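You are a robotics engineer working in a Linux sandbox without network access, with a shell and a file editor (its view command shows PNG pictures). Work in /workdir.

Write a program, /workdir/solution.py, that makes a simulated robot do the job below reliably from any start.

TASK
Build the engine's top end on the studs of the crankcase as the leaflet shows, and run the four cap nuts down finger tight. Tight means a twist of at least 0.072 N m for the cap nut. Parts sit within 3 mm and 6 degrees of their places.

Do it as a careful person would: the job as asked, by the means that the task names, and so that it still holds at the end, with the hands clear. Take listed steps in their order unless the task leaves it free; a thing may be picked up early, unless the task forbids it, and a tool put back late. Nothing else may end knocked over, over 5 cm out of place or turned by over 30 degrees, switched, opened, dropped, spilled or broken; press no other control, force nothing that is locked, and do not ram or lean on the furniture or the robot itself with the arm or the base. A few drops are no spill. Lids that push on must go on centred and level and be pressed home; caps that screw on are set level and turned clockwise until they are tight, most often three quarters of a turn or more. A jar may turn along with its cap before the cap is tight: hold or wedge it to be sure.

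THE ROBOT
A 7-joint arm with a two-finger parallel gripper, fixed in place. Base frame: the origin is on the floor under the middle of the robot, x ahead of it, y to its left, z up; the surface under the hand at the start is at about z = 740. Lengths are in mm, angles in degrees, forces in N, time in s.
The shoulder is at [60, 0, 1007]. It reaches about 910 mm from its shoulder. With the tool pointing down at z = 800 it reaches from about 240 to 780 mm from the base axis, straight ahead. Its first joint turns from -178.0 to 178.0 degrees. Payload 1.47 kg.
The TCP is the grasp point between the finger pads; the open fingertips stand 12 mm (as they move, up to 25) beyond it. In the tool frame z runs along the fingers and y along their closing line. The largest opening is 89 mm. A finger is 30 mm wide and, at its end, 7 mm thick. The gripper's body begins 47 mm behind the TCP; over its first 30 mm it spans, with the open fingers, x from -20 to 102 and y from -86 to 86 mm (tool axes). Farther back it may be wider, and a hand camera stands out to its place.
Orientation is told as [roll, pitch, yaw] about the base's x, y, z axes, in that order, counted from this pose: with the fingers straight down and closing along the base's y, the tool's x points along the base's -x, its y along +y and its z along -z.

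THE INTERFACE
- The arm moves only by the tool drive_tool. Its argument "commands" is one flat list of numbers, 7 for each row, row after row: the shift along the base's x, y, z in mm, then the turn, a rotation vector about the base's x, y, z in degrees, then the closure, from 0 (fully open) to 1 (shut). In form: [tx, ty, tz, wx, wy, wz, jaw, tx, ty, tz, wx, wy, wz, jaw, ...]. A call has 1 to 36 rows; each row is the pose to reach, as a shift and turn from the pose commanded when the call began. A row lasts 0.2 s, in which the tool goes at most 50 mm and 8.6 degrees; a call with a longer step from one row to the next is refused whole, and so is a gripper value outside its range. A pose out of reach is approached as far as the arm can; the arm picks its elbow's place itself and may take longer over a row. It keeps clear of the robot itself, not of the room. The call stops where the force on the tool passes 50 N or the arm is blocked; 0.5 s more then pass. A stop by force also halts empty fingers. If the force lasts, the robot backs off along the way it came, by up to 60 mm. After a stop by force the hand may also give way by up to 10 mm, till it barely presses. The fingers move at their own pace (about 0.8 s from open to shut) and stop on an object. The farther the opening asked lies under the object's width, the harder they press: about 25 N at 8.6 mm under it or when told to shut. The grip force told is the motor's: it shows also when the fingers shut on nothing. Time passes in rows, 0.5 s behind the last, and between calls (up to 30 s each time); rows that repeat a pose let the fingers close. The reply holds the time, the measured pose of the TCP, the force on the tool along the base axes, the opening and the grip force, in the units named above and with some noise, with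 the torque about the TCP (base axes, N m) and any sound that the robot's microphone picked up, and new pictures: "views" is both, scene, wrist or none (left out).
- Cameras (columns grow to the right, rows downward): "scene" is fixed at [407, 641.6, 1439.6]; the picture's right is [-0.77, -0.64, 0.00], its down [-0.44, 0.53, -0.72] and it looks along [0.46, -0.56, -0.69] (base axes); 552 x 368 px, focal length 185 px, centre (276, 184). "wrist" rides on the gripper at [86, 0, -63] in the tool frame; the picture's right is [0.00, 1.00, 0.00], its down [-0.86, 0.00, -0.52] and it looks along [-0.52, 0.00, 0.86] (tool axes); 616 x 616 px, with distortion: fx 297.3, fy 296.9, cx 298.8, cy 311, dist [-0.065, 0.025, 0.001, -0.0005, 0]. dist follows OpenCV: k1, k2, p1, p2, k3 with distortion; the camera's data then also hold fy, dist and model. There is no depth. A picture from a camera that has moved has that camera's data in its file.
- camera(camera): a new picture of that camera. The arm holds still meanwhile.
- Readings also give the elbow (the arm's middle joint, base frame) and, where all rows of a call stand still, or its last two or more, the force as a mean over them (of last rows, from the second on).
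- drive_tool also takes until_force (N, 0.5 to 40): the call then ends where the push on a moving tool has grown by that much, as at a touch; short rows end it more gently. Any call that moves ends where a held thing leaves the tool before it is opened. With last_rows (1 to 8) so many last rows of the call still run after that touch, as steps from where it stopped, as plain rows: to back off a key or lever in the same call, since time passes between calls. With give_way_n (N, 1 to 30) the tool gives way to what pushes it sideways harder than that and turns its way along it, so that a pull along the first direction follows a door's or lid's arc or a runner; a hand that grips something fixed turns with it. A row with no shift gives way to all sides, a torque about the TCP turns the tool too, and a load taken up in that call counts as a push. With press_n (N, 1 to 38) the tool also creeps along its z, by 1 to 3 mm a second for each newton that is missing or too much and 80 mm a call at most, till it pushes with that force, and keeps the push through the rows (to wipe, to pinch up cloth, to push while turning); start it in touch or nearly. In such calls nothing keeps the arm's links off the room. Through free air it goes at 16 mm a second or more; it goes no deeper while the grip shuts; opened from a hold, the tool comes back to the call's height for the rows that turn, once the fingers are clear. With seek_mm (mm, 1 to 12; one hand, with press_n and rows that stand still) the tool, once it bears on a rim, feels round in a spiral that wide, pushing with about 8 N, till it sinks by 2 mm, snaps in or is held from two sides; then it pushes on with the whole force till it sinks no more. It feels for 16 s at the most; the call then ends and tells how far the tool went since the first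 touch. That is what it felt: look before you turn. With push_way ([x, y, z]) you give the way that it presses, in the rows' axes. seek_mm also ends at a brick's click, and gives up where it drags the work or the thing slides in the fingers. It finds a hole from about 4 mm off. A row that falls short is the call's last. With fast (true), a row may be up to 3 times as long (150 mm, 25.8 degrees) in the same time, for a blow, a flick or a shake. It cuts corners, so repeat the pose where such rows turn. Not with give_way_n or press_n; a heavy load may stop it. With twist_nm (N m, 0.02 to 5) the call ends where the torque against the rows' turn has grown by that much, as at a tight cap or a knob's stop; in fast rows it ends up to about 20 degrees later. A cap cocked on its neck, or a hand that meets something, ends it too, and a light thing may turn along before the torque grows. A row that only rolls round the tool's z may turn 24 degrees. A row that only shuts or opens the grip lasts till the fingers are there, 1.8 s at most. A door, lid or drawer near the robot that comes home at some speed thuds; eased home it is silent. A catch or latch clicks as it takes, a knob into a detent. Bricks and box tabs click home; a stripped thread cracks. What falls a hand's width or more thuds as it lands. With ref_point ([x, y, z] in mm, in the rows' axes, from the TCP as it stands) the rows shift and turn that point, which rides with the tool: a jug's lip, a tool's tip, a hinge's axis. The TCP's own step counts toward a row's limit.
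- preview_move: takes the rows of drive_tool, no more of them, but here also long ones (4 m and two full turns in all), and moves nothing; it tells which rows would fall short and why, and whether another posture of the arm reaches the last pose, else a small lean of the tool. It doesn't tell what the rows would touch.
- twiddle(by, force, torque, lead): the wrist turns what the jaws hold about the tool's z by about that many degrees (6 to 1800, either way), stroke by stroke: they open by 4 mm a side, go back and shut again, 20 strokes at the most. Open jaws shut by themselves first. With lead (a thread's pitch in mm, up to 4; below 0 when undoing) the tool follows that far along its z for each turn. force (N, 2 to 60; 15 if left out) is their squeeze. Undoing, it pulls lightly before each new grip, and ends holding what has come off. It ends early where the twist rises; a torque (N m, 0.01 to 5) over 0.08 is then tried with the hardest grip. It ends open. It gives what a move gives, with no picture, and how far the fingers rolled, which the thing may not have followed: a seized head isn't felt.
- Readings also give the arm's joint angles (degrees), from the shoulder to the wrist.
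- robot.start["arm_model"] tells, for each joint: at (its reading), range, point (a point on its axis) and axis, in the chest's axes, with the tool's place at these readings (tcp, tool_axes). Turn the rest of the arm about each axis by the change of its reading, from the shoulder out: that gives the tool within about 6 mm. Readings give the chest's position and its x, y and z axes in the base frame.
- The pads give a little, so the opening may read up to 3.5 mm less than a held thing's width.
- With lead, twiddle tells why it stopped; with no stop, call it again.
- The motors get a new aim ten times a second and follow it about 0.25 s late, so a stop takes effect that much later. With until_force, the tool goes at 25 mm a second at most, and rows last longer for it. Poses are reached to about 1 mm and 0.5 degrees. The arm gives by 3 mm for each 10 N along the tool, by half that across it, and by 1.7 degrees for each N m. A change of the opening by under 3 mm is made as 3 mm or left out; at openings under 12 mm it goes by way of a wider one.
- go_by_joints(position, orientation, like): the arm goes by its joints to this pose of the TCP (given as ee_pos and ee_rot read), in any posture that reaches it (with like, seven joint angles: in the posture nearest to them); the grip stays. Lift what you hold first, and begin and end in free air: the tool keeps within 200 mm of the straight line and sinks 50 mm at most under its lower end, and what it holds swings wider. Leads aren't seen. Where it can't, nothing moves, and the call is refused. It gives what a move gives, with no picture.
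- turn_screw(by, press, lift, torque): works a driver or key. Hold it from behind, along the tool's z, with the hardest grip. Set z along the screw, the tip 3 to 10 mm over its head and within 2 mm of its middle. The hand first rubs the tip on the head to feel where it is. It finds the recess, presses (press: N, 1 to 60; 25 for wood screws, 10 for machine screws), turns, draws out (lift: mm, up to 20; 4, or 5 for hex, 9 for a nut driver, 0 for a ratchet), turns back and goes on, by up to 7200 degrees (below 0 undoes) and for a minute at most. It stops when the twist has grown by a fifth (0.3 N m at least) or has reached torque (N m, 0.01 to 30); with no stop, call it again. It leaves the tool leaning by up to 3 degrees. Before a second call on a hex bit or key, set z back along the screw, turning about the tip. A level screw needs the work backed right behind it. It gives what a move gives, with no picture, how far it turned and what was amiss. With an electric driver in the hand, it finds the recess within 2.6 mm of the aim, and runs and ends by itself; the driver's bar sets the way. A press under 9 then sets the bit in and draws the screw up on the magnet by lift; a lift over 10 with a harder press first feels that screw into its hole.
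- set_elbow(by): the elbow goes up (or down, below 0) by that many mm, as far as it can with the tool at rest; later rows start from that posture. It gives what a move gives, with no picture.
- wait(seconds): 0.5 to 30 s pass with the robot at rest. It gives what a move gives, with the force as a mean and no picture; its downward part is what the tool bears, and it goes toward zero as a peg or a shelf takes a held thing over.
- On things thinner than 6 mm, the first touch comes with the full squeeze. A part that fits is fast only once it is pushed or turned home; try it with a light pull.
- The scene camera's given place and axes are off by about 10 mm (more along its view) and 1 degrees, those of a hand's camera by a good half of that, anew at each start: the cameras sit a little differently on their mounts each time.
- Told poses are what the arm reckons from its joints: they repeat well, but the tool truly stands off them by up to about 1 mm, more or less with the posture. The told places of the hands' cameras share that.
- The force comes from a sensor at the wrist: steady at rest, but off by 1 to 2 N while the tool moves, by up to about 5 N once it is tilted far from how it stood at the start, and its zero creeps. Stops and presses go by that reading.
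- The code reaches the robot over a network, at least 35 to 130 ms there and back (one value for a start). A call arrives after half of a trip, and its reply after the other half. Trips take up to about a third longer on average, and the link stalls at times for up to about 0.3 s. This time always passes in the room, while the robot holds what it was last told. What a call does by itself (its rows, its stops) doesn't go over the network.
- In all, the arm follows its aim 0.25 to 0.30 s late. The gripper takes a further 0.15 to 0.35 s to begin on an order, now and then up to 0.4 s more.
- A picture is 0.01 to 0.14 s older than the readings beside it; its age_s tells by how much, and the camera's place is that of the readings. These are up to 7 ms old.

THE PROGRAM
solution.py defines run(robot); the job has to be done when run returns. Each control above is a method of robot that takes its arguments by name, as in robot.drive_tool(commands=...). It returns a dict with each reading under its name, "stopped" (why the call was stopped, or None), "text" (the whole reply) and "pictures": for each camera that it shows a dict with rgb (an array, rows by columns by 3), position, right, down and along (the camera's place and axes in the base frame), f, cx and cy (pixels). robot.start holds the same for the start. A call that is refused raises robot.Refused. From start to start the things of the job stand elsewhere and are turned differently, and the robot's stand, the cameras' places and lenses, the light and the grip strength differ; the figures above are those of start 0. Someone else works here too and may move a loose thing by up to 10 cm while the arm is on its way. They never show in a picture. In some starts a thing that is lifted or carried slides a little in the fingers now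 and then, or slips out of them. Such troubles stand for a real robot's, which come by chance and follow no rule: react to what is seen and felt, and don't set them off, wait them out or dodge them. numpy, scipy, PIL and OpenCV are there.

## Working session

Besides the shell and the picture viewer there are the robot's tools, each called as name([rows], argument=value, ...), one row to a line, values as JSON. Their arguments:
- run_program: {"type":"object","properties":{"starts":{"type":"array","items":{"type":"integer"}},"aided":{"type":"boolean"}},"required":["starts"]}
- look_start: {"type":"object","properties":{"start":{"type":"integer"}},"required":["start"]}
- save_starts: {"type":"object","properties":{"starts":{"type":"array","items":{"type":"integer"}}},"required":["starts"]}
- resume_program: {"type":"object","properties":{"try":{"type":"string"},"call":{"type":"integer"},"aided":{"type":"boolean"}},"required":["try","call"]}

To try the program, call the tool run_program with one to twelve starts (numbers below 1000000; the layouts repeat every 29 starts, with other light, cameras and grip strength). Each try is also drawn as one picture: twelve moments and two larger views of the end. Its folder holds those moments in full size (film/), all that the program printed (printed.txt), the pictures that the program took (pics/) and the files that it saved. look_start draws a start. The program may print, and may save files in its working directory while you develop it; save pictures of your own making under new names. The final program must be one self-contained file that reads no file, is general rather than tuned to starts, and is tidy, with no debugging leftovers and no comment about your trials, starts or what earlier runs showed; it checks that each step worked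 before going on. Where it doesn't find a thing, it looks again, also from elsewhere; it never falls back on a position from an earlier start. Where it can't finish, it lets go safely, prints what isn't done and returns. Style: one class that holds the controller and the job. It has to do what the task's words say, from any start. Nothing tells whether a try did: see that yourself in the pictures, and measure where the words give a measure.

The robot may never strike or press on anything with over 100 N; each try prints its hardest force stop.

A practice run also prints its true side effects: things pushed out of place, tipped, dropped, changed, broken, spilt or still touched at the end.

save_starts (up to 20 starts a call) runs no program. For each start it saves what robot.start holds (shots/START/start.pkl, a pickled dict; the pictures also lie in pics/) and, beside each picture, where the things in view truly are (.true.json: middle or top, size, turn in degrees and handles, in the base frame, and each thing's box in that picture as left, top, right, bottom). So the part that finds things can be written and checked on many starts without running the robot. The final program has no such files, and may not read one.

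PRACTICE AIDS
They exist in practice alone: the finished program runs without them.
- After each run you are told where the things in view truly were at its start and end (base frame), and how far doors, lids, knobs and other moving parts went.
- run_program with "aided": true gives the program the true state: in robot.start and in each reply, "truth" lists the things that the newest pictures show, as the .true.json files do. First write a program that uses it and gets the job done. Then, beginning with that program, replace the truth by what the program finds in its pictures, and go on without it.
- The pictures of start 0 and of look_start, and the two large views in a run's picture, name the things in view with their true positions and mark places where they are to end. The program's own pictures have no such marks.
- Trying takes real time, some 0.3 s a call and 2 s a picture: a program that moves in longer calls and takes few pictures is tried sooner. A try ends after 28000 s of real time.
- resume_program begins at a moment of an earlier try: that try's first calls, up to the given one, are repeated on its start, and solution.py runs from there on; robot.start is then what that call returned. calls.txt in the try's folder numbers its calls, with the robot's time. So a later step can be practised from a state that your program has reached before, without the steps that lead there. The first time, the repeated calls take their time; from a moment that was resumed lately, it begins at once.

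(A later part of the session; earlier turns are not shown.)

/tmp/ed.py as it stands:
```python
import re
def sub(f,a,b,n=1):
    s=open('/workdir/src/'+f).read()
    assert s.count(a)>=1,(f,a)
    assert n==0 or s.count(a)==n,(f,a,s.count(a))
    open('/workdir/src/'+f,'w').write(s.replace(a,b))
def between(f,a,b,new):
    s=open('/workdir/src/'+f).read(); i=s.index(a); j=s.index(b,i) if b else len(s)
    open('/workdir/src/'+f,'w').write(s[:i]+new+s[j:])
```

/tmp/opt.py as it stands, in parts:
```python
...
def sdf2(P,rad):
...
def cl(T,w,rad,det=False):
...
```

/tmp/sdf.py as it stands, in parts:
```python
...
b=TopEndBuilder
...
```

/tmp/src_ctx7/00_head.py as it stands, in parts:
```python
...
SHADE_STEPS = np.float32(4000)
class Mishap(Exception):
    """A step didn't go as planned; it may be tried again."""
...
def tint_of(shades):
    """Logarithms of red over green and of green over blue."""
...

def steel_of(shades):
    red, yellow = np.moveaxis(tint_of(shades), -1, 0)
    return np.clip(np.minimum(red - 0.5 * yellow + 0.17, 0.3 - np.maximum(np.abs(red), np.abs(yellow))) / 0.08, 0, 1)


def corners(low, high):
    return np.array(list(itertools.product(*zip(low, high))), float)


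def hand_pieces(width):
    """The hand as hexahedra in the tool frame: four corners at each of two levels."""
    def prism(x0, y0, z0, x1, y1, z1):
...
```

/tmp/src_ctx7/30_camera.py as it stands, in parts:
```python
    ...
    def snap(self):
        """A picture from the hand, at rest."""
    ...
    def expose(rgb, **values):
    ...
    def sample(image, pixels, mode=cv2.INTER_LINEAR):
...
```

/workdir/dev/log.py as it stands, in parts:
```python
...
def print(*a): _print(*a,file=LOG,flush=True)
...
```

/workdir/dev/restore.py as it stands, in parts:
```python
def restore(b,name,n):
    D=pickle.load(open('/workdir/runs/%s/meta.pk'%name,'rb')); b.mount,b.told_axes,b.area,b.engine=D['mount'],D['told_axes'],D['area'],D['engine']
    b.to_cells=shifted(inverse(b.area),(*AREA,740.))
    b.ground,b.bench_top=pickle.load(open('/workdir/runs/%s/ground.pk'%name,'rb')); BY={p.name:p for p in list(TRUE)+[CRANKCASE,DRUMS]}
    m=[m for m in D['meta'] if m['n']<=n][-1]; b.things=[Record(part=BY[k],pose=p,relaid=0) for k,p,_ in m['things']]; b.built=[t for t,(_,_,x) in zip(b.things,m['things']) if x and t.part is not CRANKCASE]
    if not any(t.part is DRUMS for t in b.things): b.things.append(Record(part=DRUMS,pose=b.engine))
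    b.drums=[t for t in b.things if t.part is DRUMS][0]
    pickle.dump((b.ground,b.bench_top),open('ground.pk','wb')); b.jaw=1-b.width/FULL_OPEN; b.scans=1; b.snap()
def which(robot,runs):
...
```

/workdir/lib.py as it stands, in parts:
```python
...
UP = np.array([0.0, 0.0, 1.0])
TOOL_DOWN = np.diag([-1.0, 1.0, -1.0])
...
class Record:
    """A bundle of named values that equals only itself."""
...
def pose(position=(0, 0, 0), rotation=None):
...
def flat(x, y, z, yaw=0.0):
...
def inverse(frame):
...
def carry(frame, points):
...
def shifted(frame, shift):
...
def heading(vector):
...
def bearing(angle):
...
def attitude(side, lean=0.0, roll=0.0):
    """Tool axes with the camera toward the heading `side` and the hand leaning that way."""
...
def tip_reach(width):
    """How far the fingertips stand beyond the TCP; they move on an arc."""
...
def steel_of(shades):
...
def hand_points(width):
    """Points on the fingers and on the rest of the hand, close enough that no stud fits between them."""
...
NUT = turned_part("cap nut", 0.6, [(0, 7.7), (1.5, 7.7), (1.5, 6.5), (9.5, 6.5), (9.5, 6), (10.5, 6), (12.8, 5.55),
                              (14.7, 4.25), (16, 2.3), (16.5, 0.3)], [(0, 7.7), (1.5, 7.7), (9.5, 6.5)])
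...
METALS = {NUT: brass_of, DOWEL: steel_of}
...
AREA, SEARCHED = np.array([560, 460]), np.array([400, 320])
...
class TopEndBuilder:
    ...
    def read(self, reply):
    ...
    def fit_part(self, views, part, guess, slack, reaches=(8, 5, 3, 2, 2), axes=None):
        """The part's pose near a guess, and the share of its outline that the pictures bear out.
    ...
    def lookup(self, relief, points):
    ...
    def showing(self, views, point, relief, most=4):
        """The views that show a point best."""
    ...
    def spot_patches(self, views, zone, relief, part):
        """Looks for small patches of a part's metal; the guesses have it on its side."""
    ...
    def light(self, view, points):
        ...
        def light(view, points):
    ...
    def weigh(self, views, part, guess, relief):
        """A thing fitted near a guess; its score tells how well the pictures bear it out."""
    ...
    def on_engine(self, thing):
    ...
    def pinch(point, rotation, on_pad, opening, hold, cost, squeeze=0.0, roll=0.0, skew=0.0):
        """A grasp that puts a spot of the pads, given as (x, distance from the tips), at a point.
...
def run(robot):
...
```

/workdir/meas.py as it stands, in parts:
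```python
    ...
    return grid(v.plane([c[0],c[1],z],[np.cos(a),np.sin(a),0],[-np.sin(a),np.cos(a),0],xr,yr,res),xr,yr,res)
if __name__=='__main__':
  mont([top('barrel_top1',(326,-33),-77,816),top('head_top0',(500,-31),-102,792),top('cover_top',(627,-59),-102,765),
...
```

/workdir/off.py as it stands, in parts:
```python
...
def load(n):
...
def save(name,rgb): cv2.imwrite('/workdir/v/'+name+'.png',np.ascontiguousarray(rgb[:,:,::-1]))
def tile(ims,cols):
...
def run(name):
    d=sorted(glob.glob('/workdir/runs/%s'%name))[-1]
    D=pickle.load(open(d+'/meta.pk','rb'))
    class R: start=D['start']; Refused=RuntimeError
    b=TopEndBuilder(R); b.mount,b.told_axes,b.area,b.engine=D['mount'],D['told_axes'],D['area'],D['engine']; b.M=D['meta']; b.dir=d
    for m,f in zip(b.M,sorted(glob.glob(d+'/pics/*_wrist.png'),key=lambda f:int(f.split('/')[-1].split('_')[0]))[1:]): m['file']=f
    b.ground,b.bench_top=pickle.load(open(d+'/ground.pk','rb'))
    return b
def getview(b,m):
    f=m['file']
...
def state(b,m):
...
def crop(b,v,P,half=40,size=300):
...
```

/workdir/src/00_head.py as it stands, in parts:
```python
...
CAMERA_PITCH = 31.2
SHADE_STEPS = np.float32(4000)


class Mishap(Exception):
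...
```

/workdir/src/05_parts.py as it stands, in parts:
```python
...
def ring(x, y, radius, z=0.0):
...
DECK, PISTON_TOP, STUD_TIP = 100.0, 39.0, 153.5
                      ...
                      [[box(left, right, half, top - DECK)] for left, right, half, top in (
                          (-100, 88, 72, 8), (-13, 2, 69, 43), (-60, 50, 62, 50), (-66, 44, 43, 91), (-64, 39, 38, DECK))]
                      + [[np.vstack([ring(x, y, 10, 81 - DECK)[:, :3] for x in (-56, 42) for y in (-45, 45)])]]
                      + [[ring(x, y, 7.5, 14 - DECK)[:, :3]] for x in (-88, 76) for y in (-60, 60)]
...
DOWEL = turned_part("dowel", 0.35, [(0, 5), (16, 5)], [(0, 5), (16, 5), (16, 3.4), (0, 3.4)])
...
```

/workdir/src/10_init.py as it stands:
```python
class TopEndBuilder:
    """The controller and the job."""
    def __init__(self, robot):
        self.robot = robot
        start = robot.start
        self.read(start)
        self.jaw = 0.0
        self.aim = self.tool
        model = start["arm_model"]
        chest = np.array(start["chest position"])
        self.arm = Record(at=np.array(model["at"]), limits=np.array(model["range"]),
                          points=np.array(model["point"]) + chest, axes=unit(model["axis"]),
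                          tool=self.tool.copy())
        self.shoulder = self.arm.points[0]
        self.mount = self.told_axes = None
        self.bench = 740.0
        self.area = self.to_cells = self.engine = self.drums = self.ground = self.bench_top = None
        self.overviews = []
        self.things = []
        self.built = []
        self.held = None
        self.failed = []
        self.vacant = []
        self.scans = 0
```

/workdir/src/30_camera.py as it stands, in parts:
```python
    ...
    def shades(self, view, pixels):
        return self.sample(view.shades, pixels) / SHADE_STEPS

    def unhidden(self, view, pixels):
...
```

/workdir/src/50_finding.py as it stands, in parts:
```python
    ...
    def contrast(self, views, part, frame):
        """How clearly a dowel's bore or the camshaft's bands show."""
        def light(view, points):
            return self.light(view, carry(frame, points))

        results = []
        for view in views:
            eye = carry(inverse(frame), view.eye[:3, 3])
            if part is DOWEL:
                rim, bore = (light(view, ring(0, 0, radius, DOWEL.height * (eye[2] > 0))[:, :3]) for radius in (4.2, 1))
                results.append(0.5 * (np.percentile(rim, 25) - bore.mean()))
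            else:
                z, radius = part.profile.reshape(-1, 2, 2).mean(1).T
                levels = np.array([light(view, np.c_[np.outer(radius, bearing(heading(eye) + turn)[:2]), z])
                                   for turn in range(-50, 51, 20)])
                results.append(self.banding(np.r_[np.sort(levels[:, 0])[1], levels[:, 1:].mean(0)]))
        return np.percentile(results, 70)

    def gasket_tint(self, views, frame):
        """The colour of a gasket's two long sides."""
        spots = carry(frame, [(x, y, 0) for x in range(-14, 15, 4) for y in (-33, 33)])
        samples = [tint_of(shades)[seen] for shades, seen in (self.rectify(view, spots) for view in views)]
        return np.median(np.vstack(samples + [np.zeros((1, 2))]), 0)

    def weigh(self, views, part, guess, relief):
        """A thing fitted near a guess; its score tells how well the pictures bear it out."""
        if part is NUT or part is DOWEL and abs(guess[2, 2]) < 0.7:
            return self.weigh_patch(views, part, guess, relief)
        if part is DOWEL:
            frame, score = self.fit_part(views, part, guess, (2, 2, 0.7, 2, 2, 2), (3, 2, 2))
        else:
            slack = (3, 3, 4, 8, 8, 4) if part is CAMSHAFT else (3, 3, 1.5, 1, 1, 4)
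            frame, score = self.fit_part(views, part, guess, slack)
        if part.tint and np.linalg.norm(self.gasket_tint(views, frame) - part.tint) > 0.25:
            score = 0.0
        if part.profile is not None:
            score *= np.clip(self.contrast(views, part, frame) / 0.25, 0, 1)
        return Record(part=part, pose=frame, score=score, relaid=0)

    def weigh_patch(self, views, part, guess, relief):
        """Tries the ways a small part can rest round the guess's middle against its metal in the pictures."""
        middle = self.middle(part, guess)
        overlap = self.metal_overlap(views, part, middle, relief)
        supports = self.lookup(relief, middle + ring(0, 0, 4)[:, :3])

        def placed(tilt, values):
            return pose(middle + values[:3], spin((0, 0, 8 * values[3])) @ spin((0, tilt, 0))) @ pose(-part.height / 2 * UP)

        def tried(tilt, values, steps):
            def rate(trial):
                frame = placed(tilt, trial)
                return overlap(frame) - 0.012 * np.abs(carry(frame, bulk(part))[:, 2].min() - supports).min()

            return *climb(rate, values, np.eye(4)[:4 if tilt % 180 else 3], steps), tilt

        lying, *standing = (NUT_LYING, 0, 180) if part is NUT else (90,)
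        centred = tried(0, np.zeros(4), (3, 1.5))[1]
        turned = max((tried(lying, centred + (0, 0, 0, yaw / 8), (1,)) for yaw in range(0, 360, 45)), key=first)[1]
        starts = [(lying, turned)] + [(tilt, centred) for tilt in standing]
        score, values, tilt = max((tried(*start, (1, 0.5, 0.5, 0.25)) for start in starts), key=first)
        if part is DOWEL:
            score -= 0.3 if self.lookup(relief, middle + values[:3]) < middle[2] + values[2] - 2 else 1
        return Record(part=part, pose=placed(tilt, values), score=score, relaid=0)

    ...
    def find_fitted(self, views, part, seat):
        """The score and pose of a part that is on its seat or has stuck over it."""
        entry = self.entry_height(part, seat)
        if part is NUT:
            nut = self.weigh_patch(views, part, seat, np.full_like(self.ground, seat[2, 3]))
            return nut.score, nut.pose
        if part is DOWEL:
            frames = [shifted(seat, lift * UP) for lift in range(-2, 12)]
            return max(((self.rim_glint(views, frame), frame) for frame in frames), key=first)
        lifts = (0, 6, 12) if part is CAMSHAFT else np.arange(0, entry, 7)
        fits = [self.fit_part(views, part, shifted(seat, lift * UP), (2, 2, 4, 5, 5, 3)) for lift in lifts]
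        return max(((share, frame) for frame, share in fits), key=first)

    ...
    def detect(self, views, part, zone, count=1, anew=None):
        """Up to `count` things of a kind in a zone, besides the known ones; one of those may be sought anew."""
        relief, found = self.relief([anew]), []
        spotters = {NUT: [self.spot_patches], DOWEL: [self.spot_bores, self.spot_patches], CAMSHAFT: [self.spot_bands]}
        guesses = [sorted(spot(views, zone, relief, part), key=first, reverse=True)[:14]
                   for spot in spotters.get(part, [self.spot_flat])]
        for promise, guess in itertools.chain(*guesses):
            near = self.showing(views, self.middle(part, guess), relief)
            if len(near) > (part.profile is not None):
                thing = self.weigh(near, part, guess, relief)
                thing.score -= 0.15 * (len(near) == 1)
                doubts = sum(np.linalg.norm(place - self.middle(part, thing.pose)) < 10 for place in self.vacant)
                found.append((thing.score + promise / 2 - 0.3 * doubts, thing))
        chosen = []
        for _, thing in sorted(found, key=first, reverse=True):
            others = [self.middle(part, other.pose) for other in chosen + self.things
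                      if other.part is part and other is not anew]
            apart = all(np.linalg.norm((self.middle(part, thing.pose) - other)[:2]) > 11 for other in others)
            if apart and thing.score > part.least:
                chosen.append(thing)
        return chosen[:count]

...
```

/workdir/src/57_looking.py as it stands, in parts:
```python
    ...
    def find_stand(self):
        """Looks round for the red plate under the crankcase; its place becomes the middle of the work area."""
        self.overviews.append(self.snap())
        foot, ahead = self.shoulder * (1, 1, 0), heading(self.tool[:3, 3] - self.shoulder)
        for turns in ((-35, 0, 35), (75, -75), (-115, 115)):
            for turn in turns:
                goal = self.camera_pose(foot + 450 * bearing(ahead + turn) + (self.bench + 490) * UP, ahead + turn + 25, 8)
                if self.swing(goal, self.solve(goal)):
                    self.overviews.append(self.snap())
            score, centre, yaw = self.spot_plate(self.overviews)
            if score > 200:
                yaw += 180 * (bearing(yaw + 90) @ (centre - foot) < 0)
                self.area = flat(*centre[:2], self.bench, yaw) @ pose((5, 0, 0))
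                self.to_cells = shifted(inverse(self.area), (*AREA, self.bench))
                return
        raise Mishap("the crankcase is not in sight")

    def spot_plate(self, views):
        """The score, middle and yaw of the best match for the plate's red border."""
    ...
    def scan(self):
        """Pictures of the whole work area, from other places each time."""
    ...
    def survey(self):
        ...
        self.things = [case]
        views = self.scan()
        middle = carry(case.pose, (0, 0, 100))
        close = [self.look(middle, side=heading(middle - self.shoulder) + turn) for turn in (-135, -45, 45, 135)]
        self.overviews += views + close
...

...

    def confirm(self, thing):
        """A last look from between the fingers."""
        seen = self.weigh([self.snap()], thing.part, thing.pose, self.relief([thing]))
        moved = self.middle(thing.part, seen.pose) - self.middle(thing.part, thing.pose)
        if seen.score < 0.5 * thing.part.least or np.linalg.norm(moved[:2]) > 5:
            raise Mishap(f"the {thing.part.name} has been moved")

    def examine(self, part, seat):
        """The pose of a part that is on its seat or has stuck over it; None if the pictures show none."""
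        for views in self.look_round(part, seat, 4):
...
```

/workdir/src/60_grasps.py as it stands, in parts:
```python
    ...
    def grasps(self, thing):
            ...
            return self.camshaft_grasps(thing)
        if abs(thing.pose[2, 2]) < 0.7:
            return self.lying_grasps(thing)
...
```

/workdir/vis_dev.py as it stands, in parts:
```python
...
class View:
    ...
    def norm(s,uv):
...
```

View /workdir/v/a.png

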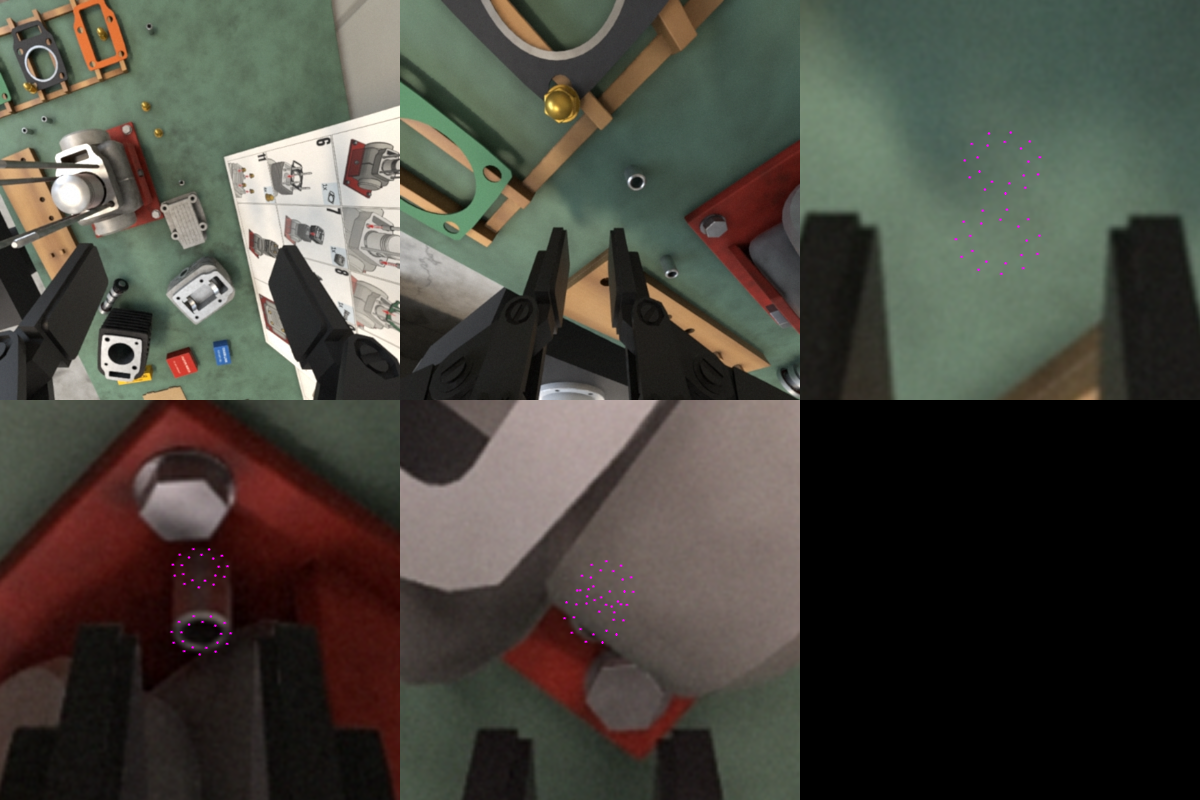

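```bash
cd /workdir; cat > /tmp/a.py <<'EOF'
import sys; sys.path.insert(0,'/tmp')
from sdf import *
exec(open('/tmp/opt.py').read().split('for rad in (0,12)')[0].split('as de')[1])
B=run('037_start47'); print(B.engine[:3,3],heading(B.engine[:3,0]))
E=flat(657.0,92.0,740,-45); 
for E in (shifted(B.engine,-100*UP),):
  for p,r in (([639.1,198.0,790.1],[-0.1,-11.8,-94.8]),([638.5,198.1,814.3],[-0.2,-11.5,-94.7]),([640.4,200.2,816.2],[0.1,-12,-95.2])):
    T=inverse(E)@pose(p,Rotation.from_euler('xyz',r,degrees=True).as_matrix()@TOOL_DOWN)
    f,bd=hand_points(14); P=carry(T,f); D=sdf2(P,10); D0=sdf2(P,0); D['box']=D0['body']
    print(T[:3,3],sorted((round(float(v.min()),1),k,f[v.argmin()].round().tolist(),P[v.argmin()].round().tolist()) for k,v in D.items())[:4])
print(tip_reach(14))
EOF
python3 /tmp/a.py; grep -A14 "^56 drive" runs/037_start47/moves.txt | grep -E "torque|force"
```

```text
[657.44  91.62 840.  ] -45.05559767905341
[-88.25  62.16  50.1 ] [(1.1, 'box', [-15.0, 14.0, 25.0], [-65.0, 56.0, 29.0]), (1.8, 'drum', [-16.0, -17.0, 10.0], [-90.0, 38.0, 44.0]), (3.8, 'cheek', [-16.0, 17.0, 10.0], [-64.0, 60.0, 44.0]), (4.2, 'body', [-15.0, 14.0, 25.0], [-65.0, 56.0, 29.0])]
[-88.75  61.81  74.3 ] [(-0.2, 'drum', [-15.0, -14.0, 25.0], [-87.0, 38.0, 53.0]), (0.8, 'box', [-15.0, 14.0, 25.0], [-65.0, 56.0, 53.0]), (4.3, 'body', [-15.0, 14.0, 25.0], [-65.0, 56.0, 53.0]), (6.1, 'cheek', [-15.0, 14.0, 25.0], [-65.0, 56.0, 53.0])]
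[-88.89  64.64  76.2 ] [(2.4, 'box', [-15.0, 10.0, 25.0], [-68.0, 56.0, 55.0]), (2.7, 'drum', [-15.0, -14.0, 25.0], [-87.0, 40.0, 55.0]), (6.4, 'body', [-15.0, 14.0, 25.0], [-65.0, 58.0, 55.0]), (7.3, 'cheek', [-15.0, 14.0, 25.0], [-65.0, 58.0, 55.0])]
24.967172021125478
56 drive_tool 7 {'until_force': 6} t 146.5 [639.1, 198.0, 790.1] [-0.1, -11.8, -94.8] F [0.8, 3.3, -1.1] w 14.5 0.2 q [27.2, 43.3, -6.6, 84.0, -6.9, 58.5, -59.0]
wrist_force: [0.8, 3.3, -1.1]
ft_torque: [-0.03, 0.06, 0.03]
gripper_force: 0.2
stopped in row 7: the force on the tool changed by as much as was asked; the commanded pose now lies on the row's line, as far along as the tool got
```

```bash
cd /workdir; cat > /tmp/opt2.py <<'EOF'
import sys; sys.path.insert(0,'/tmp')
from sdf import *
from scipy.optimize import differential_evolution as de
exec(open('/tmp/opt.py').read().split('for rad in (0,12)')[0].split('as de')[1])
def G(v,xy,play):
    side,lean,roll,x,depth,key=v
    g=b.pinch(np.array([*xy,8+key]),attitude(side,lean),(x,depth),10+play,10,0,roll=roll); return g.tool
for lo,hi in ((0,30),(30,55),(55,85)):
  for play in (6,):
    r=de(lambda v:-cl(G(v,(-73.4,47),play),round(10+play+abs(v[2])/10),0),[(70,230),(lo,hi),(-35,35),(-13,13),(1.5,12),(6,14)],seed=2,maxiter=45,popsize=10,polish=False)
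    d=cl(G(r.x,(-73.4,47),play),round(10+play+abs(r.x[2])/10),0,True)
    print(play,'%.1f'%-r.fun,r.x,sorted((round(float(v),1),k) for k,v in d.items())[:4],flush=True)
EOF
python3 /tmp/opt2.py
```

```text
6 -0.3 [139.26  18.2   -5.67 -12.92   1.66  11.34] [(-0.3, 'body'), (-0.3, 'drum'), (-0.3, 'plate'), (1.0, 'bolt')]
6 -1.1 [143.02  30.29  -1.07 -11.45   1.6   13.94] [(-1.1, 'body'), (-1.1, 'bolt'), (-1.1, 'plate'), (-1.0, 'drum')]
6 -8.4 [166.76  55.04   0.99  12.98   1.51  13.96] [(-8.4, 'bench'), (-8.4, 'drum'), (-7.6, 'body'), (-6.2, 'cheek')]
```

```bash
cd /workdir
cat > /tmp/e.py <<'EOF'
import sys; sys.path.insert(0,'/tmp')
from ed import *
sub('05_parts.py','''(-60, 50, 62, 50), (-66, 44, 43, 91), (-64, 39, 38, DECK))]
                      + [[np.vstack([ring(x, y, 10, 81 - DECK)[:, :3] for x in (-56, 42) for y in (-45, 45)])]]''','''(-60, 50, 62, 50), (-66, 52, 55, 81), (-66, 44, 43, 91),
                          (-64, 39, 38, DECK))]''')
sub('00_head.py','SHADE_STEPS = np.float32(4000)\n','SHADE_STEPS = np.float32(4000)\nBENCH_SHADE = np.sqrt(np.float32([88, 100, 80]))\n')
sub('10_init.py','        self.bench = 740.0\n','        self.balance = np.ones(3, np.float32)\n        self.bench = 740.0\n')
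sub('30_camera.py','''        return self.sample(view.shades, pixels) / SHADE_STEPS
''','''        return self.sample(view.shades, pixels) * (self.balance / SHADE_STEPS)

    def balance_colours(self, views):
        """Takes out the cast of the light and the camera, going by the green of the bench."""
        shades = np.vstack([view.shades[::6, ::6].reshape(-1, 3) for view in views]) / SHADE_STEPS
        red, yellow = tint_of(shades).T
        green = shades[(np.abs(yellow - red - 0.38) < 0.16) & (red < 0.15)]
        if len(green) > 300:
            self.balance = BENCH_SHADE / np.median(green, 0)
''')
sub('57_looking.py','''            score, centre, yaw = self.spot_plate(self.overviews)
''','''            self.balance_colours(self.overviews)
            score, centre, yaw = self.spot_plate(self.overviews)
''')
sub('57_looking.py','''        views = self.scan()
        middle =''','''        views = self.scan()
        self.balance_colours(views)
        middle =''')
between('57_looking.py','    def confirm(','    def examine(','''    def confirm(self, thing):
        """A last look from between the fingers, if the thing can be seen from there."""
        view, relief, middle = self.snap(), self.relief([thing]), self.middle(thing.part, thing.pose)
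        if self.showing([view], middle - 5 * UP, relief):
            seen = self.weigh([view], thing.part, thing.pose, relief)
            if seen.score < 0.5 * thing.part.least or np.linalg.norm((self.middle(thing.part, seen.pose) - middle)[:2]) > 5:
                raise Mishap(f"the {thing.part.name} has been moved")

''')
EOF
python3 /tmp/e.py; ./mk.sh
python3 - <<'EOF'
s=open('/workdir/off.py').read()
s=s.replace("    b.ground,b.bench_top=pickle.load(open(d+'/ground.pk','rb'))\n","    b.ground,b.bench_top=pickle.load(open(d+'/ground.pk','rb'))\n    b.balance_colours([getview(b,m) for m in b.M[:12]])\n")
open('/workdir/off.py','w').write(s)
s=open('/workdir/dev/restore.py').read()
s=s.replace("b.scans=1; b.snap()","b.scans=1; b.snap(); b.balance_colours([b.expose(cv2.imread(f)[:,:,::-1]) for f in sorted(__import__('glob').glob('/workdir/runs/%s/pics/*_wrist.png'%name))[4:12]])")
open('/workdir/dev/restore.py','w').write(s)
EOF
cat > /tmp/a.py <<'EOF'
from off import *
d='/workdir/runs/037_start41'
D=pickle.load(open(d+'/meta.pk','rb'))
class R: start=D['start']; Refused=RuntimeError
b=TopEndBuilder(R); b.mount,b.told_axes=D['mount'],D['told_axes']; b.M=D['meta']
for m,f in zip(b.M,sorted(glob.glob(d+'/pics/*_wrist.png'),key=lambda f:int(f.split('/')[-1].split('_')[0]))[1:]): m['file']=f
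V=[getview(b,m) for m in b.M]; b.balance_colours(V[:4]); print(b.balance,b.spot_plate(V[:4]))
ims=[]
for name in ('037_start31','037_start36','037_start47'):
    b=run(name); V=[getview(b,m) for m in b.M[:4]]; print(name,b.balance,b.spot_plate(V)[0])
    C=[m for m in b.M if m['tag']=='close' and m['info']['tilt']>40]
    S=[m for m in b.M if m['tag']=='scan'][-8:]; SV=[getview(b,m) for m in S]
    for k in range(0,len(C),3):
        P=np.array(C[k]['info']['centre']); state(b,C[k])
        ims+=[crop(b,getview(b,m),P,25,160)[0] for m in C[k:k+3]]
        near=b.showing(SV,P,b.relief([t for t in b.things if t.part is DOWEL]))
        ims+=[crop(b,v,P,25,160)[0] for v in near]+[np.zeros((160,160,3),np.uint8)]*(4-len(near))
save('a',tile(ims,7))
EOF
python3 /tmp/a.py
```

```text
[1.02 1.11 1.19] (np.float32(391.11243), array([616.1,  67.7, 748. ]), 138)
037_start31 [0.99 0.95 0.93] 392.2844
037_start36 [0.94 0.91 0.89] 387.59488
037_start47 [1.01 1.01 0.98] 377.31824
```

View /workdir/v/a.png

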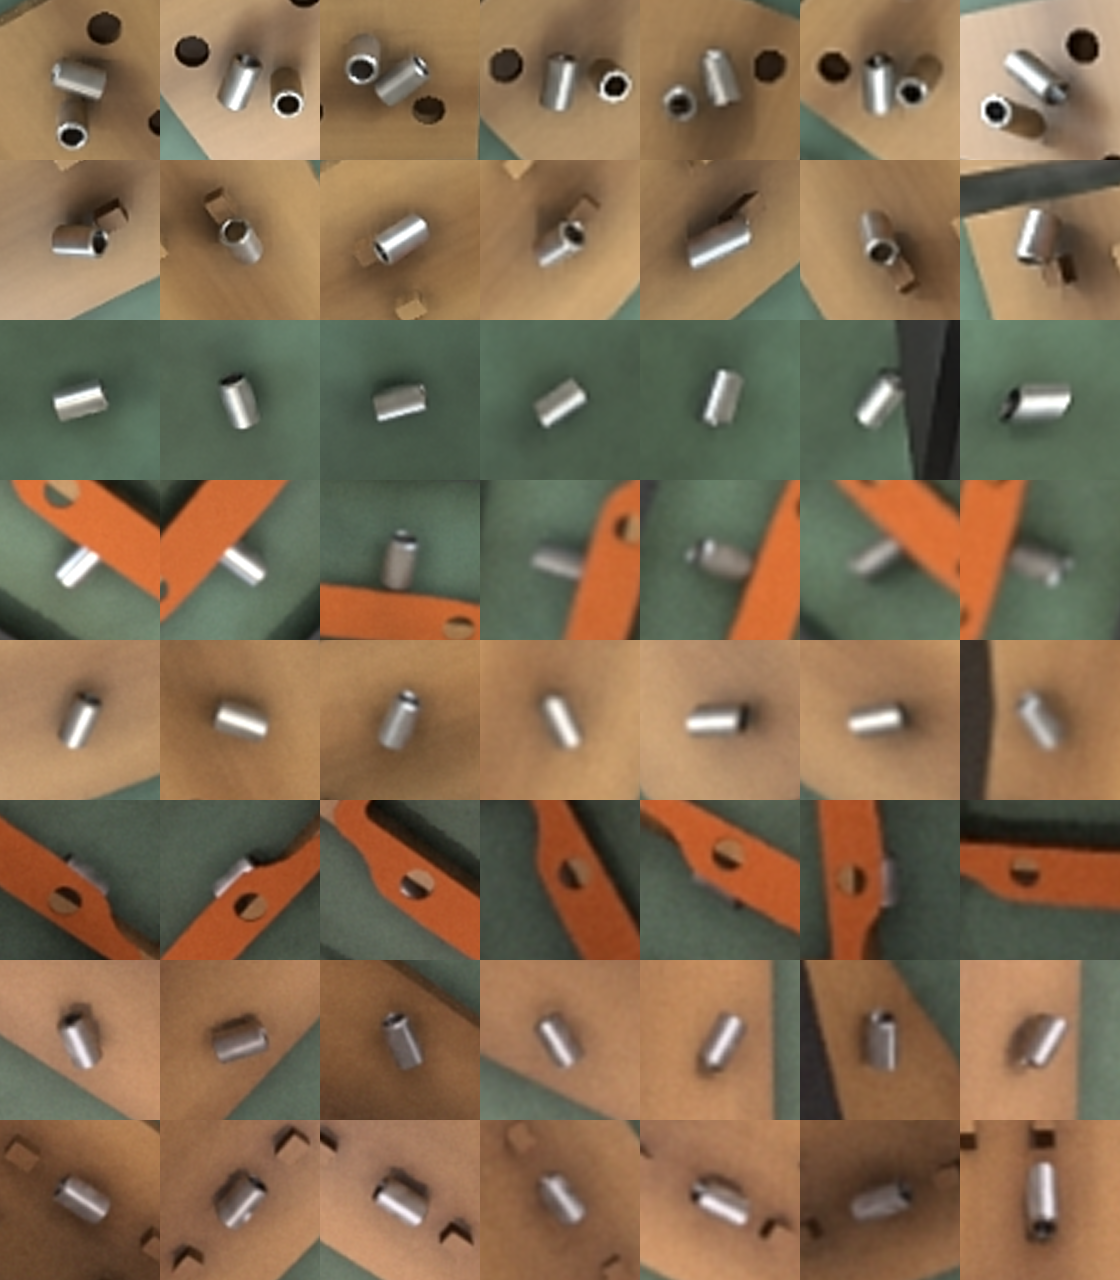

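```bash
cd /workdir; cat > /tmp/ly.py <<'EOF'
from off import *
import sys
def cases():
    for name in ('037_start31','037_start36','037_start47','036_start18','033_start18'):
        b=run(name); S=[m for m in b.M if m['tag']=='scan']
        groups=[S[-8:],S[-16:-8]] if name[:3]=='037' else [S] if name[:3]=='036' else [S[8:16],S[16:24],S[24:32]]
        TR={tuple(np.round(np.array(t['centre'])/6)):t for G in groups for m in G for t in m['truth'] if 'hollow' in t['name'] and t['tilt']>40}
        if name[:3]=='036': TR={0:dict(centre=carry(b.engine,(-74.75,47.07,-87)),yaw=0)}
        TR=list(TR.values())
        def st(m):
            state(b,m); b.things=[t for t in b.things if t.part is not DOWEL or b.on_engine(t)]
        for G in groups:
            st(G[-1]); yield name,'scan',b,[getview(b,m) for m in G],Record(frame=b.area,half=SEARCHED),TR
        C=[m for m in b.M if m['tag']=='close' and m['info']['tilt']>40]
        if name[:3]=='036': C=[dict(m,info=TR[0]) for m in b.M if m['tag']=='locate'][2:]
        for k in range(0,len(C),3):
            st(C[k]); t=C[k]['info']
            for j in (0,1): yield name,'close',b,[getview(b,m) for m in C[k+j:k+j+2]],Record(frame=flat(*t['centre'][:2],740),half=[41,41]),[t]
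def evaluate():
  for name,kind,b,V,zone,TR in cases():
    rel=b.relief(); out=[]; false=[]
    G=sorted(b.spot_patches(V,zone,rel,DOWEL),key=first,reverse=True)
    for i,(p,g) in enumerate(G[:14]):
        mid=b.middle(DOWEL,g); near=b.showing(V,mid,rel)
        if len(near)>1:
            w=b.weigh(near,DOWEL,g,rel); e=min((b.middle(DOWEL,w.pose)-t['centre'] for t in TR),key=np.linalg.norm)
            stand=[t for m in b.M[-20:] for t in m['truth'] if 'hollow' in t['name'] and t['tilt']<40 and np.linalg.norm(b.middle(DOWEL,w.pose)-t['centre'])<10]
            if np.linalg.norm(e)<8: out.append('#%d %.2f %s'%(i,w.score,e.round(1).tolist()))
            elif not stand: false.append((round(float(w.score),2),b.middle(DOWEL,w.pose).round().tolist()))
    print(name[-2:],kind,len(TR),' '.join(out),'| F',sorted(false)[::-1][:1],flush=True)
if __name__=='__main__':
  if sys.argv[1:]:
    ims=[]
    for name,kind,b,V,zone,TR in cases():
        if kind=='close':
            v=V[0]; P=np.array(TR[0]['centre']); rgb=v.rgb
            ims.append(crop(b,v,P,20,130)[0])
            v.rgb=np.repeat(np.uint8(255*steel_of(v.shades*(b.balance/SHADE_STEPS)))[...,None],3,2); ims.append(crop(b,v,P,20,130)[0])
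    save('a',tile(ims,8))
  else: evaluate()
EOF
python3 /tmp/ly.py 1; python3 /tmp/ly.py
```

```text
31 scan 3 #0 0.56 [-0.4, 0.6, 0.0] #5 0.56 [-0.4, 0.8, 0.0] #6 0.24 [-2.2, -0.6, -2.0] #10 0.26 [-1.3, -0.5, 0.8] | F [(0.34, [441.0, 492.0, 748.0])]
31 scan 3 #0 0.56 [-0.6, 0.5, 0.0] #1 0.56 [-0.5, 0.5, 0.0] #4 0.45 [-1.3, 0.0, 1.2] #10 0.20 [-2.4, -0.9, -1.8] | F [(0.28, [445.0, 490.0, 748.0])]
31 close 1 #0 0.23 [-1.0, -0.8, 0.5] | F [(-0.03, [31.0, 442.0, 745.0])]
31 close 1 #0 0.21 [-1.5, -0.5, 0.8] | F [(-0.14, [58.0, 489.0, 745.0])]
31 close 1 #0 0.09 [-1.8, 0.0, -0.8] | F [(-0.03, [136.0, 338.0, 745.0])]
31 close 1 #0 0.27 [0.0, 0.5, -2.5] | F []
31 close 1 #0 0.54 [-0.2, 0.0, 0.2] #1 0.54 [-0.2, -0.2, 0.0] | F []
31 close 1 #0 0.55 [-0.5, 0.0, 0.0] #1 0.55 [-0.5, 0.0, 0.0] | F []
36 scan 2 #2 0.45 [-1.5, 0.1, 1.0] #4 0.51 [-0.6, 0.4, 0.2] | F [(0.31, [538.0, 188.0, 758.0])]
36 scan 2 #2 0.56 [0.4, 0.1, 1.2] #3 0.38 [-2.2, 0.0, 0.0] #10 0.39 [-1.9, 0.1, 0.0] | F [(0.31, [621.0, -33.0, 748.0])]
36 close 1 #0 0.37 [-3.5, -0.5, 0.8] #1 0.37 [-3.5, -0.5, 1.0] | F [(0.25, [468.0, 350.0, 758.0])]
36 close 1 #0 0.42 [-1.0, 0.0, 0.0] #1 0.47 [-0.5, 0.0, 0.0] | F [(-0.86, [468.0, 372.0, 745.0])]
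36 close 1 #0 0.48 [-0.2, 0.0, 0.2] | F []
36 close 1 #0 0.50 [-0.5, 0.0, 0.2] | F []
47 scan 3 #0 0.45 [-1.0, -0.4, 0.8] #1 0.51 [-0.4, -0.9, 0.8] | F [(0.33, [753.0, 225.0, 748.0])]
47 scan 3 #0 0.41 [-1.2, -0.3, 1.2] #6 0.35 [-0.4, -0.6, 1.2] | F [(0.27, [752.0, 82.0, 758.0])]
47 close 1 #4 -0.92 [-3.8, -1.2, 0.0] | F [(0.3, [468.0, 244.0, 758.0])]
47 close 1  | F [(-0.12, [478.0, 298.0, 758.0])]
47 close 1 #1 0.38 [-1.0, -0.2, 0.5] | F [(-0.17, [425.0, 56.0, 758.0])]
47 close 1 #0 0.40 [-1.0, 0.0, 0.5] | F [(0.18, [419.0, -13.0, 745.0])]
47 close 1 #0 0.47 [-0.8, -1.0, 0.5] | F [(-0.92, [638.0, -122.0, 745.0])]
47 close 1 #0 0.46 [-0.5, -1.0, 0.8] | F [(-0.17, [640.0, -120.0, 758.0])]
18 scan 1 #1 0.28 [-1.5, -1.7, -0.2] | F [(0.15, [622.0, 543.0, 752.0])]
18 close 1 #0 0.34 [-2.0, -3.5, 0.0] | F []
18 close 1 #0 0.34 [-1.0, -1.8, -0.2] | F [(-0.2, [605.0, 184.0, 745.0])]
18 close 1  | F [(-0.12, [611.0, 183.0, 753.0])]
18 close 1  | F []
18 scan 1  | F [(0.3, [789.0, 211.0, 749.0])]
18 scan 1 #0 0.34 [2.0, -0.6, 0.5] | F [(0.3, [728.0, 177.0, 748.0])]
18 scan 1 #0 0.36 [1.2, -1.1, 0.5] | F [(0.25, [725.0, 179.0, 750.0])]
```

View /workdir/v/a.png

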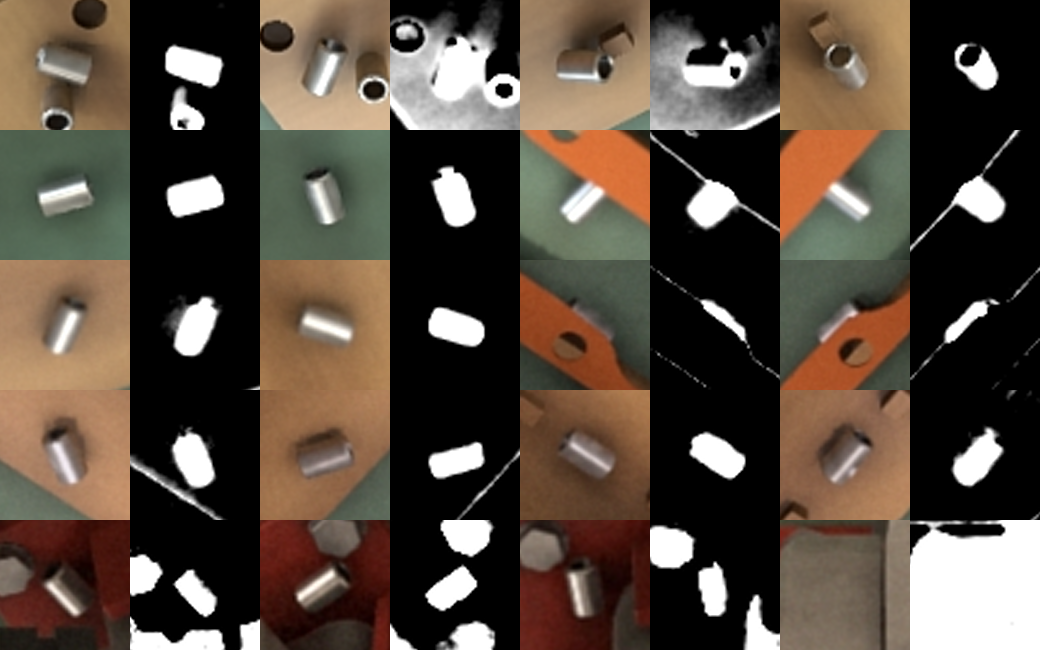

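```bash
cd /workdir; cat > /tmp/ly2.py <<'EOF'
import sys; sys.path.insert(0,'/tmp')
from ly import *
up=float(sys.argv[1])
def steel(shades):
    red, yellow = np.moveaxis(tint_of(shades), -1, 0)
    return np.clip(np.minimum(red - 0.5 * yellow + 0.14, up - np.maximum(np.abs(red-.05)-.02, np.abs(yellow-.04))) / 0.08, 0, 1)
METALS[DOWEL]=steel
def ridge(b,V,F):
    R=[]
    for v in V:
        side=heading(carry(inverse(F),v.eye[:3,3]))
        L=np.median(b.light(v,carry(F,[[5*bearing(side+t)+z*UP for z in (4,6,8,10,12)] for t in range(-75,76,15)])),1)
        R.append(np.minimum(L-np.minimum.accumulate(L),L-np.minimum.accumulate(L[::-1])[::-1]).max())
    return np.mean(R)
T=[];Fa=[]
for name,kind,b,V,zone,TR in cases():
    rel=b.relief()
    G=sorted(b.spot_patches(V,zone,rel,DOWEL),key=first,reverse=True); best={}
    for i,(p,g) in enumerate(G[:14]):
        mid=b.middle(DOWEL,g); near=b.showing(V,mid,rel)
        if len(near)>1:
            w=b.weigh(near,DOWEL,g,rel)
            if w.score<.05: continue
            F,sh=b.fit_part(near,DOWEL,w.pose,(1.5,1.5,1,3,3,8),(3,2,2))
            k=int(np.argmin([np.linalg.norm(b.middle(DOWEL,F)-t['centre']) for t in TR])); e=b.middle(DOWEL,F)-TR[k]['centre']
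            stand=[t for m in b.M[-20:] for t in m['truth'] if 'hollow' in t['name'] and t['tilt']<40 and np.linalg.norm(b.middle(DOWEL,w.pose)-t['centre'])<10]
            r=(w.score+.3,sh,ridge(b,near,F),np.linalg.norm(e),i,kind=='scan',int(name[-2:]))
            if np.linalg.norm(e)<8:
                if k not in best or r[0]+r[1]>best[k][0]+best[k][1]: best[k]=r
            elif not stand: Fa.append(r)
    T+=list(best.values())
T=np.array(T);Fa=np.array(Fa); np.savez('/tmp/ly.npz',T=T,F=Fa)
print(len(T)); print(T[np.argsort(T[:,:2].sum(1))][:14]); print('false',len(Fa)); print(Fa[np.argsort(-Fa[:,:2].sum(1))][:8]); print(Fa[np.argsort(-Fa[:,2])][:5])
EOF
python3 /tmp/ly2.py 0.18
```

```text
32
[[ 0.51  0.35  0.41  2.14  4.    1.   47.  ]
 [ 0.35  0.53  0.25  3.22  7.    1.   31.  ]
 [ 0.41  0.51  0.54  3.1   0.    0.   31.  ]
 [ 0.53  0.45  0.41  1.54  1.    0.   47.  ]
 [ 0.64  0.35  0.62  4.45  0.    0.   36.  ]
 [ 0.41  0.59  0.17  2.58  9.    1.   31.  ]
 [ 0.55  0.55  0.35  1.74  0.    0.   47.  ]
 [ 0.59  0.52  0.53  1.51  0.    0.   47.  ]
 [ 0.68  0.45  0.37  1.41  1.    0.   36.  ]
 [ 0.59  0.55  0.44  0.48  4.    1.   47.  ]
 [ 0.55  0.61  0.56  1.85  6.    1.   31.  ]
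 [ 0.51  0.65  0.67  1.68  0.    1.   18.  ]
 [ 0.62  0.55  0.52  1.34  0.    0.   36.  ]
 [ 0.58  0.59  0.71  1.35  0.    0.   36.  ]]
false 52
[[  0.64   0.52   0.04 177.    11.     1.    31.  ]
 [  0.57   0.58   0.02  97.41   5.     1.    18.  ]
 [  0.59   0.55   0.06  37.68   3.     0.    36.  ]
 [  0.55   0.58   0.04 155.11  10.     1.    18.  ]
 [  0.52   0.6    0.02  89.09   4.     1.    31.  ]
 [  0.59   0.53   0.02 162.95   3.     1.    36.  ]
 [  0.51   0.61   0.05 102.19   2.     1.    47.  ]
 [  0.57   0.54   0.11 268.32   6.     1.    47.  ]]
[[  0.41   0.46   0.32 262.41  13.     1.    18.  ]
 [  0.47   0.56   0.31 254.11   9.     1.    18.  ]
 [  0.55   0.43   0.26 190.41  10.     1.    31.  ]
 [  0.41   0.49   0.26 262.5    2.     1.    18.  ]
 [  0.37   0.5    0.25 259.6    4.     1.    18.  ]]
```

```bash
cd /workdir; cat > /tmp/e.py <<'EOF'
import sys; sys.path.insert(0,'/tmp')
from ed import *
between('00_head.py','def steel_of(','def corners(','''def steel_of(shades):
    red, yellow = np.moveaxis(tint_of(shades), -1, 0)
    grey = 0.18 - np.maximum(np.abs(red - 0.05) - 0.02, np.abs(yellow - 0.04))
    return np.clip(np.minimum(red - 0.5 * yellow + 0.14, grey) / 0.08, 0, 1)


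def lying(frame):
    return abs(frame[2, 2]) < 0.7


''')
sub('60_grasps.py','if abs(thing.pose[2, 2]) < 0.7:','if lying(thing.pose):')
sub('50_finding.py','''        if part is NUT or part is DOWEL and abs(guess[2, 2]) < 0.7:
            return self.weigh_patch(views, part, guess, relief)
''','''        if part is NUT:
            return self.weigh_patch(views, part, guess, relief)
        if part is DOWEL and lying(guess):
            thing = self.weigh_patch(views, part, guess, relief)
            thing.pose = self.fit_part(views, part, thing.pose, (1.5, 1.5, 1, 3, 3, 8), (3, 2, 2))[0]
            thing.score *= min(self.sheen(views, thing.pose) / 0.42, 1)
            return thing
''')
sub('50_finding.py','''        if part is DOWEL:
            score -= 0.3 if self.lookup(relief, middle + values[:3]) < middle[2] + values[2] - 2 else 1
''','')
sub('50_finding.py','lying, *standing = ','on_side, *standing = ')
sub('50_finding.py','tried(lying, centred','tried(on_side, centred')
sub('50_finding.py','[(lying, turned)]','[(on_side, turned)]')
sub('50_finding.py','''    def gasket_tint(''','''    def sheen(self, views, frame):
        """How much a bright streak along a dowel stands out from both its flanks."""
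        streaks = []
        for view in views:
            side = heading(carry(inverse(frame), view.eye[:3, 3]))
            skin = [[5 * bearing(side + turn) + z * UP for z in range(4, 13, 2)] for turn in range(-75, 76, 15)]
            light = np.median(self.light(view, carry(frame, skin)), 1)
            streaks.append(np.max(light - np.maximum(np.minimum.accumulate(light), np.minimum.accumulate(light[::-1])[::-1])))
        return np.mean(streaks)

    def gasket_tint(''')
sub('50_finding.py','''                found.append((thing.score + promise / 2 - 0.3 * doubts, thing))
''','''                doubts += 1.3 * (part is DOWEL and lying(guess))
                found.append((thing.score + promise / 2 - 0.3 * doubts, thing))
''')
EOF
python3 /tmp/e.py; ./mk.sh; cat > /tmp/ly3.py <<'EOF'
import sys; sys.path.insert(0,'/tmp')
from ly import *
for name,kind,b,V,zone,TR in cases():
    A=TR+[t for m in b.M[-24:] for t in m['truth'] if 'hollow' in t['name'] and t['tilt']<40]
    out=[]
    for t in b.detect(V,DOWEL,zone,6 if kind=='scan' else 1):
        q=min(A,key=lambda q:np.linalg.norm(b.middle(DOWEL,t.pose)-q['centre'])); e=np.linalg.norm(b.middle(DOWEL,t.pose)-q['centre'])
        out.append('%s%s %.2f/%.1f'%('L' if lying(t.pose) else 'S','l' if q.get('tilt',90)>40 else 's',t.score,e))
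    print(name[-2:],kind,len(TR),' | '.join(out),flush=True)
EOF
python3 /tmp/ly3.py; cat /tmp/cam.py | head -40; cat par.sh
```

```text
31 scan 3 Ss 0.65/1.5 | Ll 0.76/1.2 | Sl 0.45/7.4 | Ll 0.55/1.9
31 scan 3 Ss 0.62/1.2 | Ll 0.75/1.2 | Sl 0.37/85.3 | Ll 0.37/2.6
31 close 1 Ss 0.83/1.0
31 close 1 Ss 0.90/1.1
31 close 1 Sl 0.41/7.9
31 close 1 Ll 0.41/3.1
31 close 1 Ll 0.75/0.8
31 close 1 Ll 0.76/0.8
36 scan 2 Ss 0.64/0.8 | Ss 0.36/0.7 | Ll 0.57/0.9
36 scan 2 Ss 0.74/0.8 | Ss 0.65/0.4 | Ll 0.67/1.0 | Ss 0.36/66.4
36 close 1 Ll 0.64/4.5
36 close 1 Ll 0.56/1.5
36 close 1 Ll 0.58/1.4
36 close 1 Ll 0.62/1.3
47 scan 3 Sl 0.44/84.1 | Ll 0.59/0.5
47 scan 3 Ss 0.70/0.8 | Sl 0.40/89.2 | Ll 0.49/2.1
47 close 1 
47 close 1 
47 close 1 Ll 0.53/1.5
47 close 1 Ll 0.46/1.7
47 close 1 Ll 0.59/0.9
47 close 1 Ll 0.59/1.5
18 scan 1 Ss 0.70/0.7 | Ss 0.70/1.0 | Ss 0.66/0.6 | Ll 0.51/1.7
18 close 1 Ss 0.45/14.5
18 close 1 Ss 0.42/16.7
18 close 1 
18 close 1 
18 scan 1 Sl 0.79/258.8 | Ss 0.71/287.6 | Ss 0.63/308.3
18 scan 1 Sl 0.67/258.9 | Ss 0.35/353.0 | Ll 0.57/0.5 | Ll 0.39/255.9
18 scan 1 Ll 0.59/0.8 | Ls 0.46/458.2
import sys; sys.path.insert(0,'/workdir')
from off import *
import os
np.set_printoptions(precision=1,suppress=True,linewidth=200)
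def world(n):
    b=load(n); b.area=b.E; b.ground=np.full((2*AREA[1]+1,2*AREA[0]+1),740,np.float32)
    ext=np.abs(carry(pose(rotation=b.E[:3,:3]),corners((-400,-330,0),(400,330,0)))).max(0)[:2]
    b.zone=Record(frame=b.E,half=(400,320)); f='/tmp/things%d.pk'%n
    P={p.name:p for p in list(PARTS.values())+[CRANKCASE]}
    if not os.path.exists(f):
        E,sh=b.fit_part(b.V[-4:],CRANKCASE,shifted(b.E,UP*100),(6,6,1,.1,.1,3),(12,8,5,3,2))
        b.things=[Record(part=CRANKCASE,pose=E)]
        for part in (BLOCK,RACK,BARREL,HEAD,COVER)+GASKETS: b.things+=b.detect(b.V[4:],part,b.zone)
        pickle.dump([(t.part.name,t.pose) for t in b.things],open(f,'wb'))
    b.things=[Record(part=P[k],pose=p) for k,p in pickle.load(open(f,'rb'))]
    return b
if __name__=='__main__':
  for n in map(int,sys.argv[1:]):
    b=world(n); V=b.V[4:]; s='%d'%n
    for part,cnt in ((CAMSHAFT,1),(NUT,4),(DOWEL,4)):
        part.least=.2; t0=time.time(); F=b.detect(V,part,b.zone,cnt+2); b.things+=F[:cnt]; s+=' | %.0fs'%(time.time()-t0)
        for t in F:
            d,q=compare(b,t,b.TR); d=np.linalg.norm(d)
            s+=' %.2f'%t.score+('' if d<2.5 else '(%.0f)'%d if d<15 else 'F')
            if part is DOWEL and abs(t.pose[2,2])<.7: s+='L'
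            if part is NUT and d<15 and abs(angle_between(t.pose[:3,2],UP)-q['tilt'])>15: s+='T'
    print(s)
    b.chart_clutter(b.V); H=b.relief()
    P={p.name:p for p in list(PARTS.values())+[CRANKCASE]}
    pickle.dump(([(t.part.name,t.pose) for t in b.things],b.ground,b.bench_top),open('/tmp/full%d.pk'%n,'wb'))
    cv2.imwrite('/workdir/v/map%d.png'%n,cv2.applyColorMap(np.clip(np.sqrt(H-740)*16,0,255).astype(np.uint8),cv2.COLORMAP_TURBO)[::-1])
par () 
{ 
    ( python3 "$@" 0 1 2 3 4 5 6 7 > /tmp/o1 2>&1 & python3 "$@" 8 10 12 14 16 17 18 19 > /tmp/o2 2>&1;
    wait );
    cat /tmp/o1 /tmp/o2
}
```

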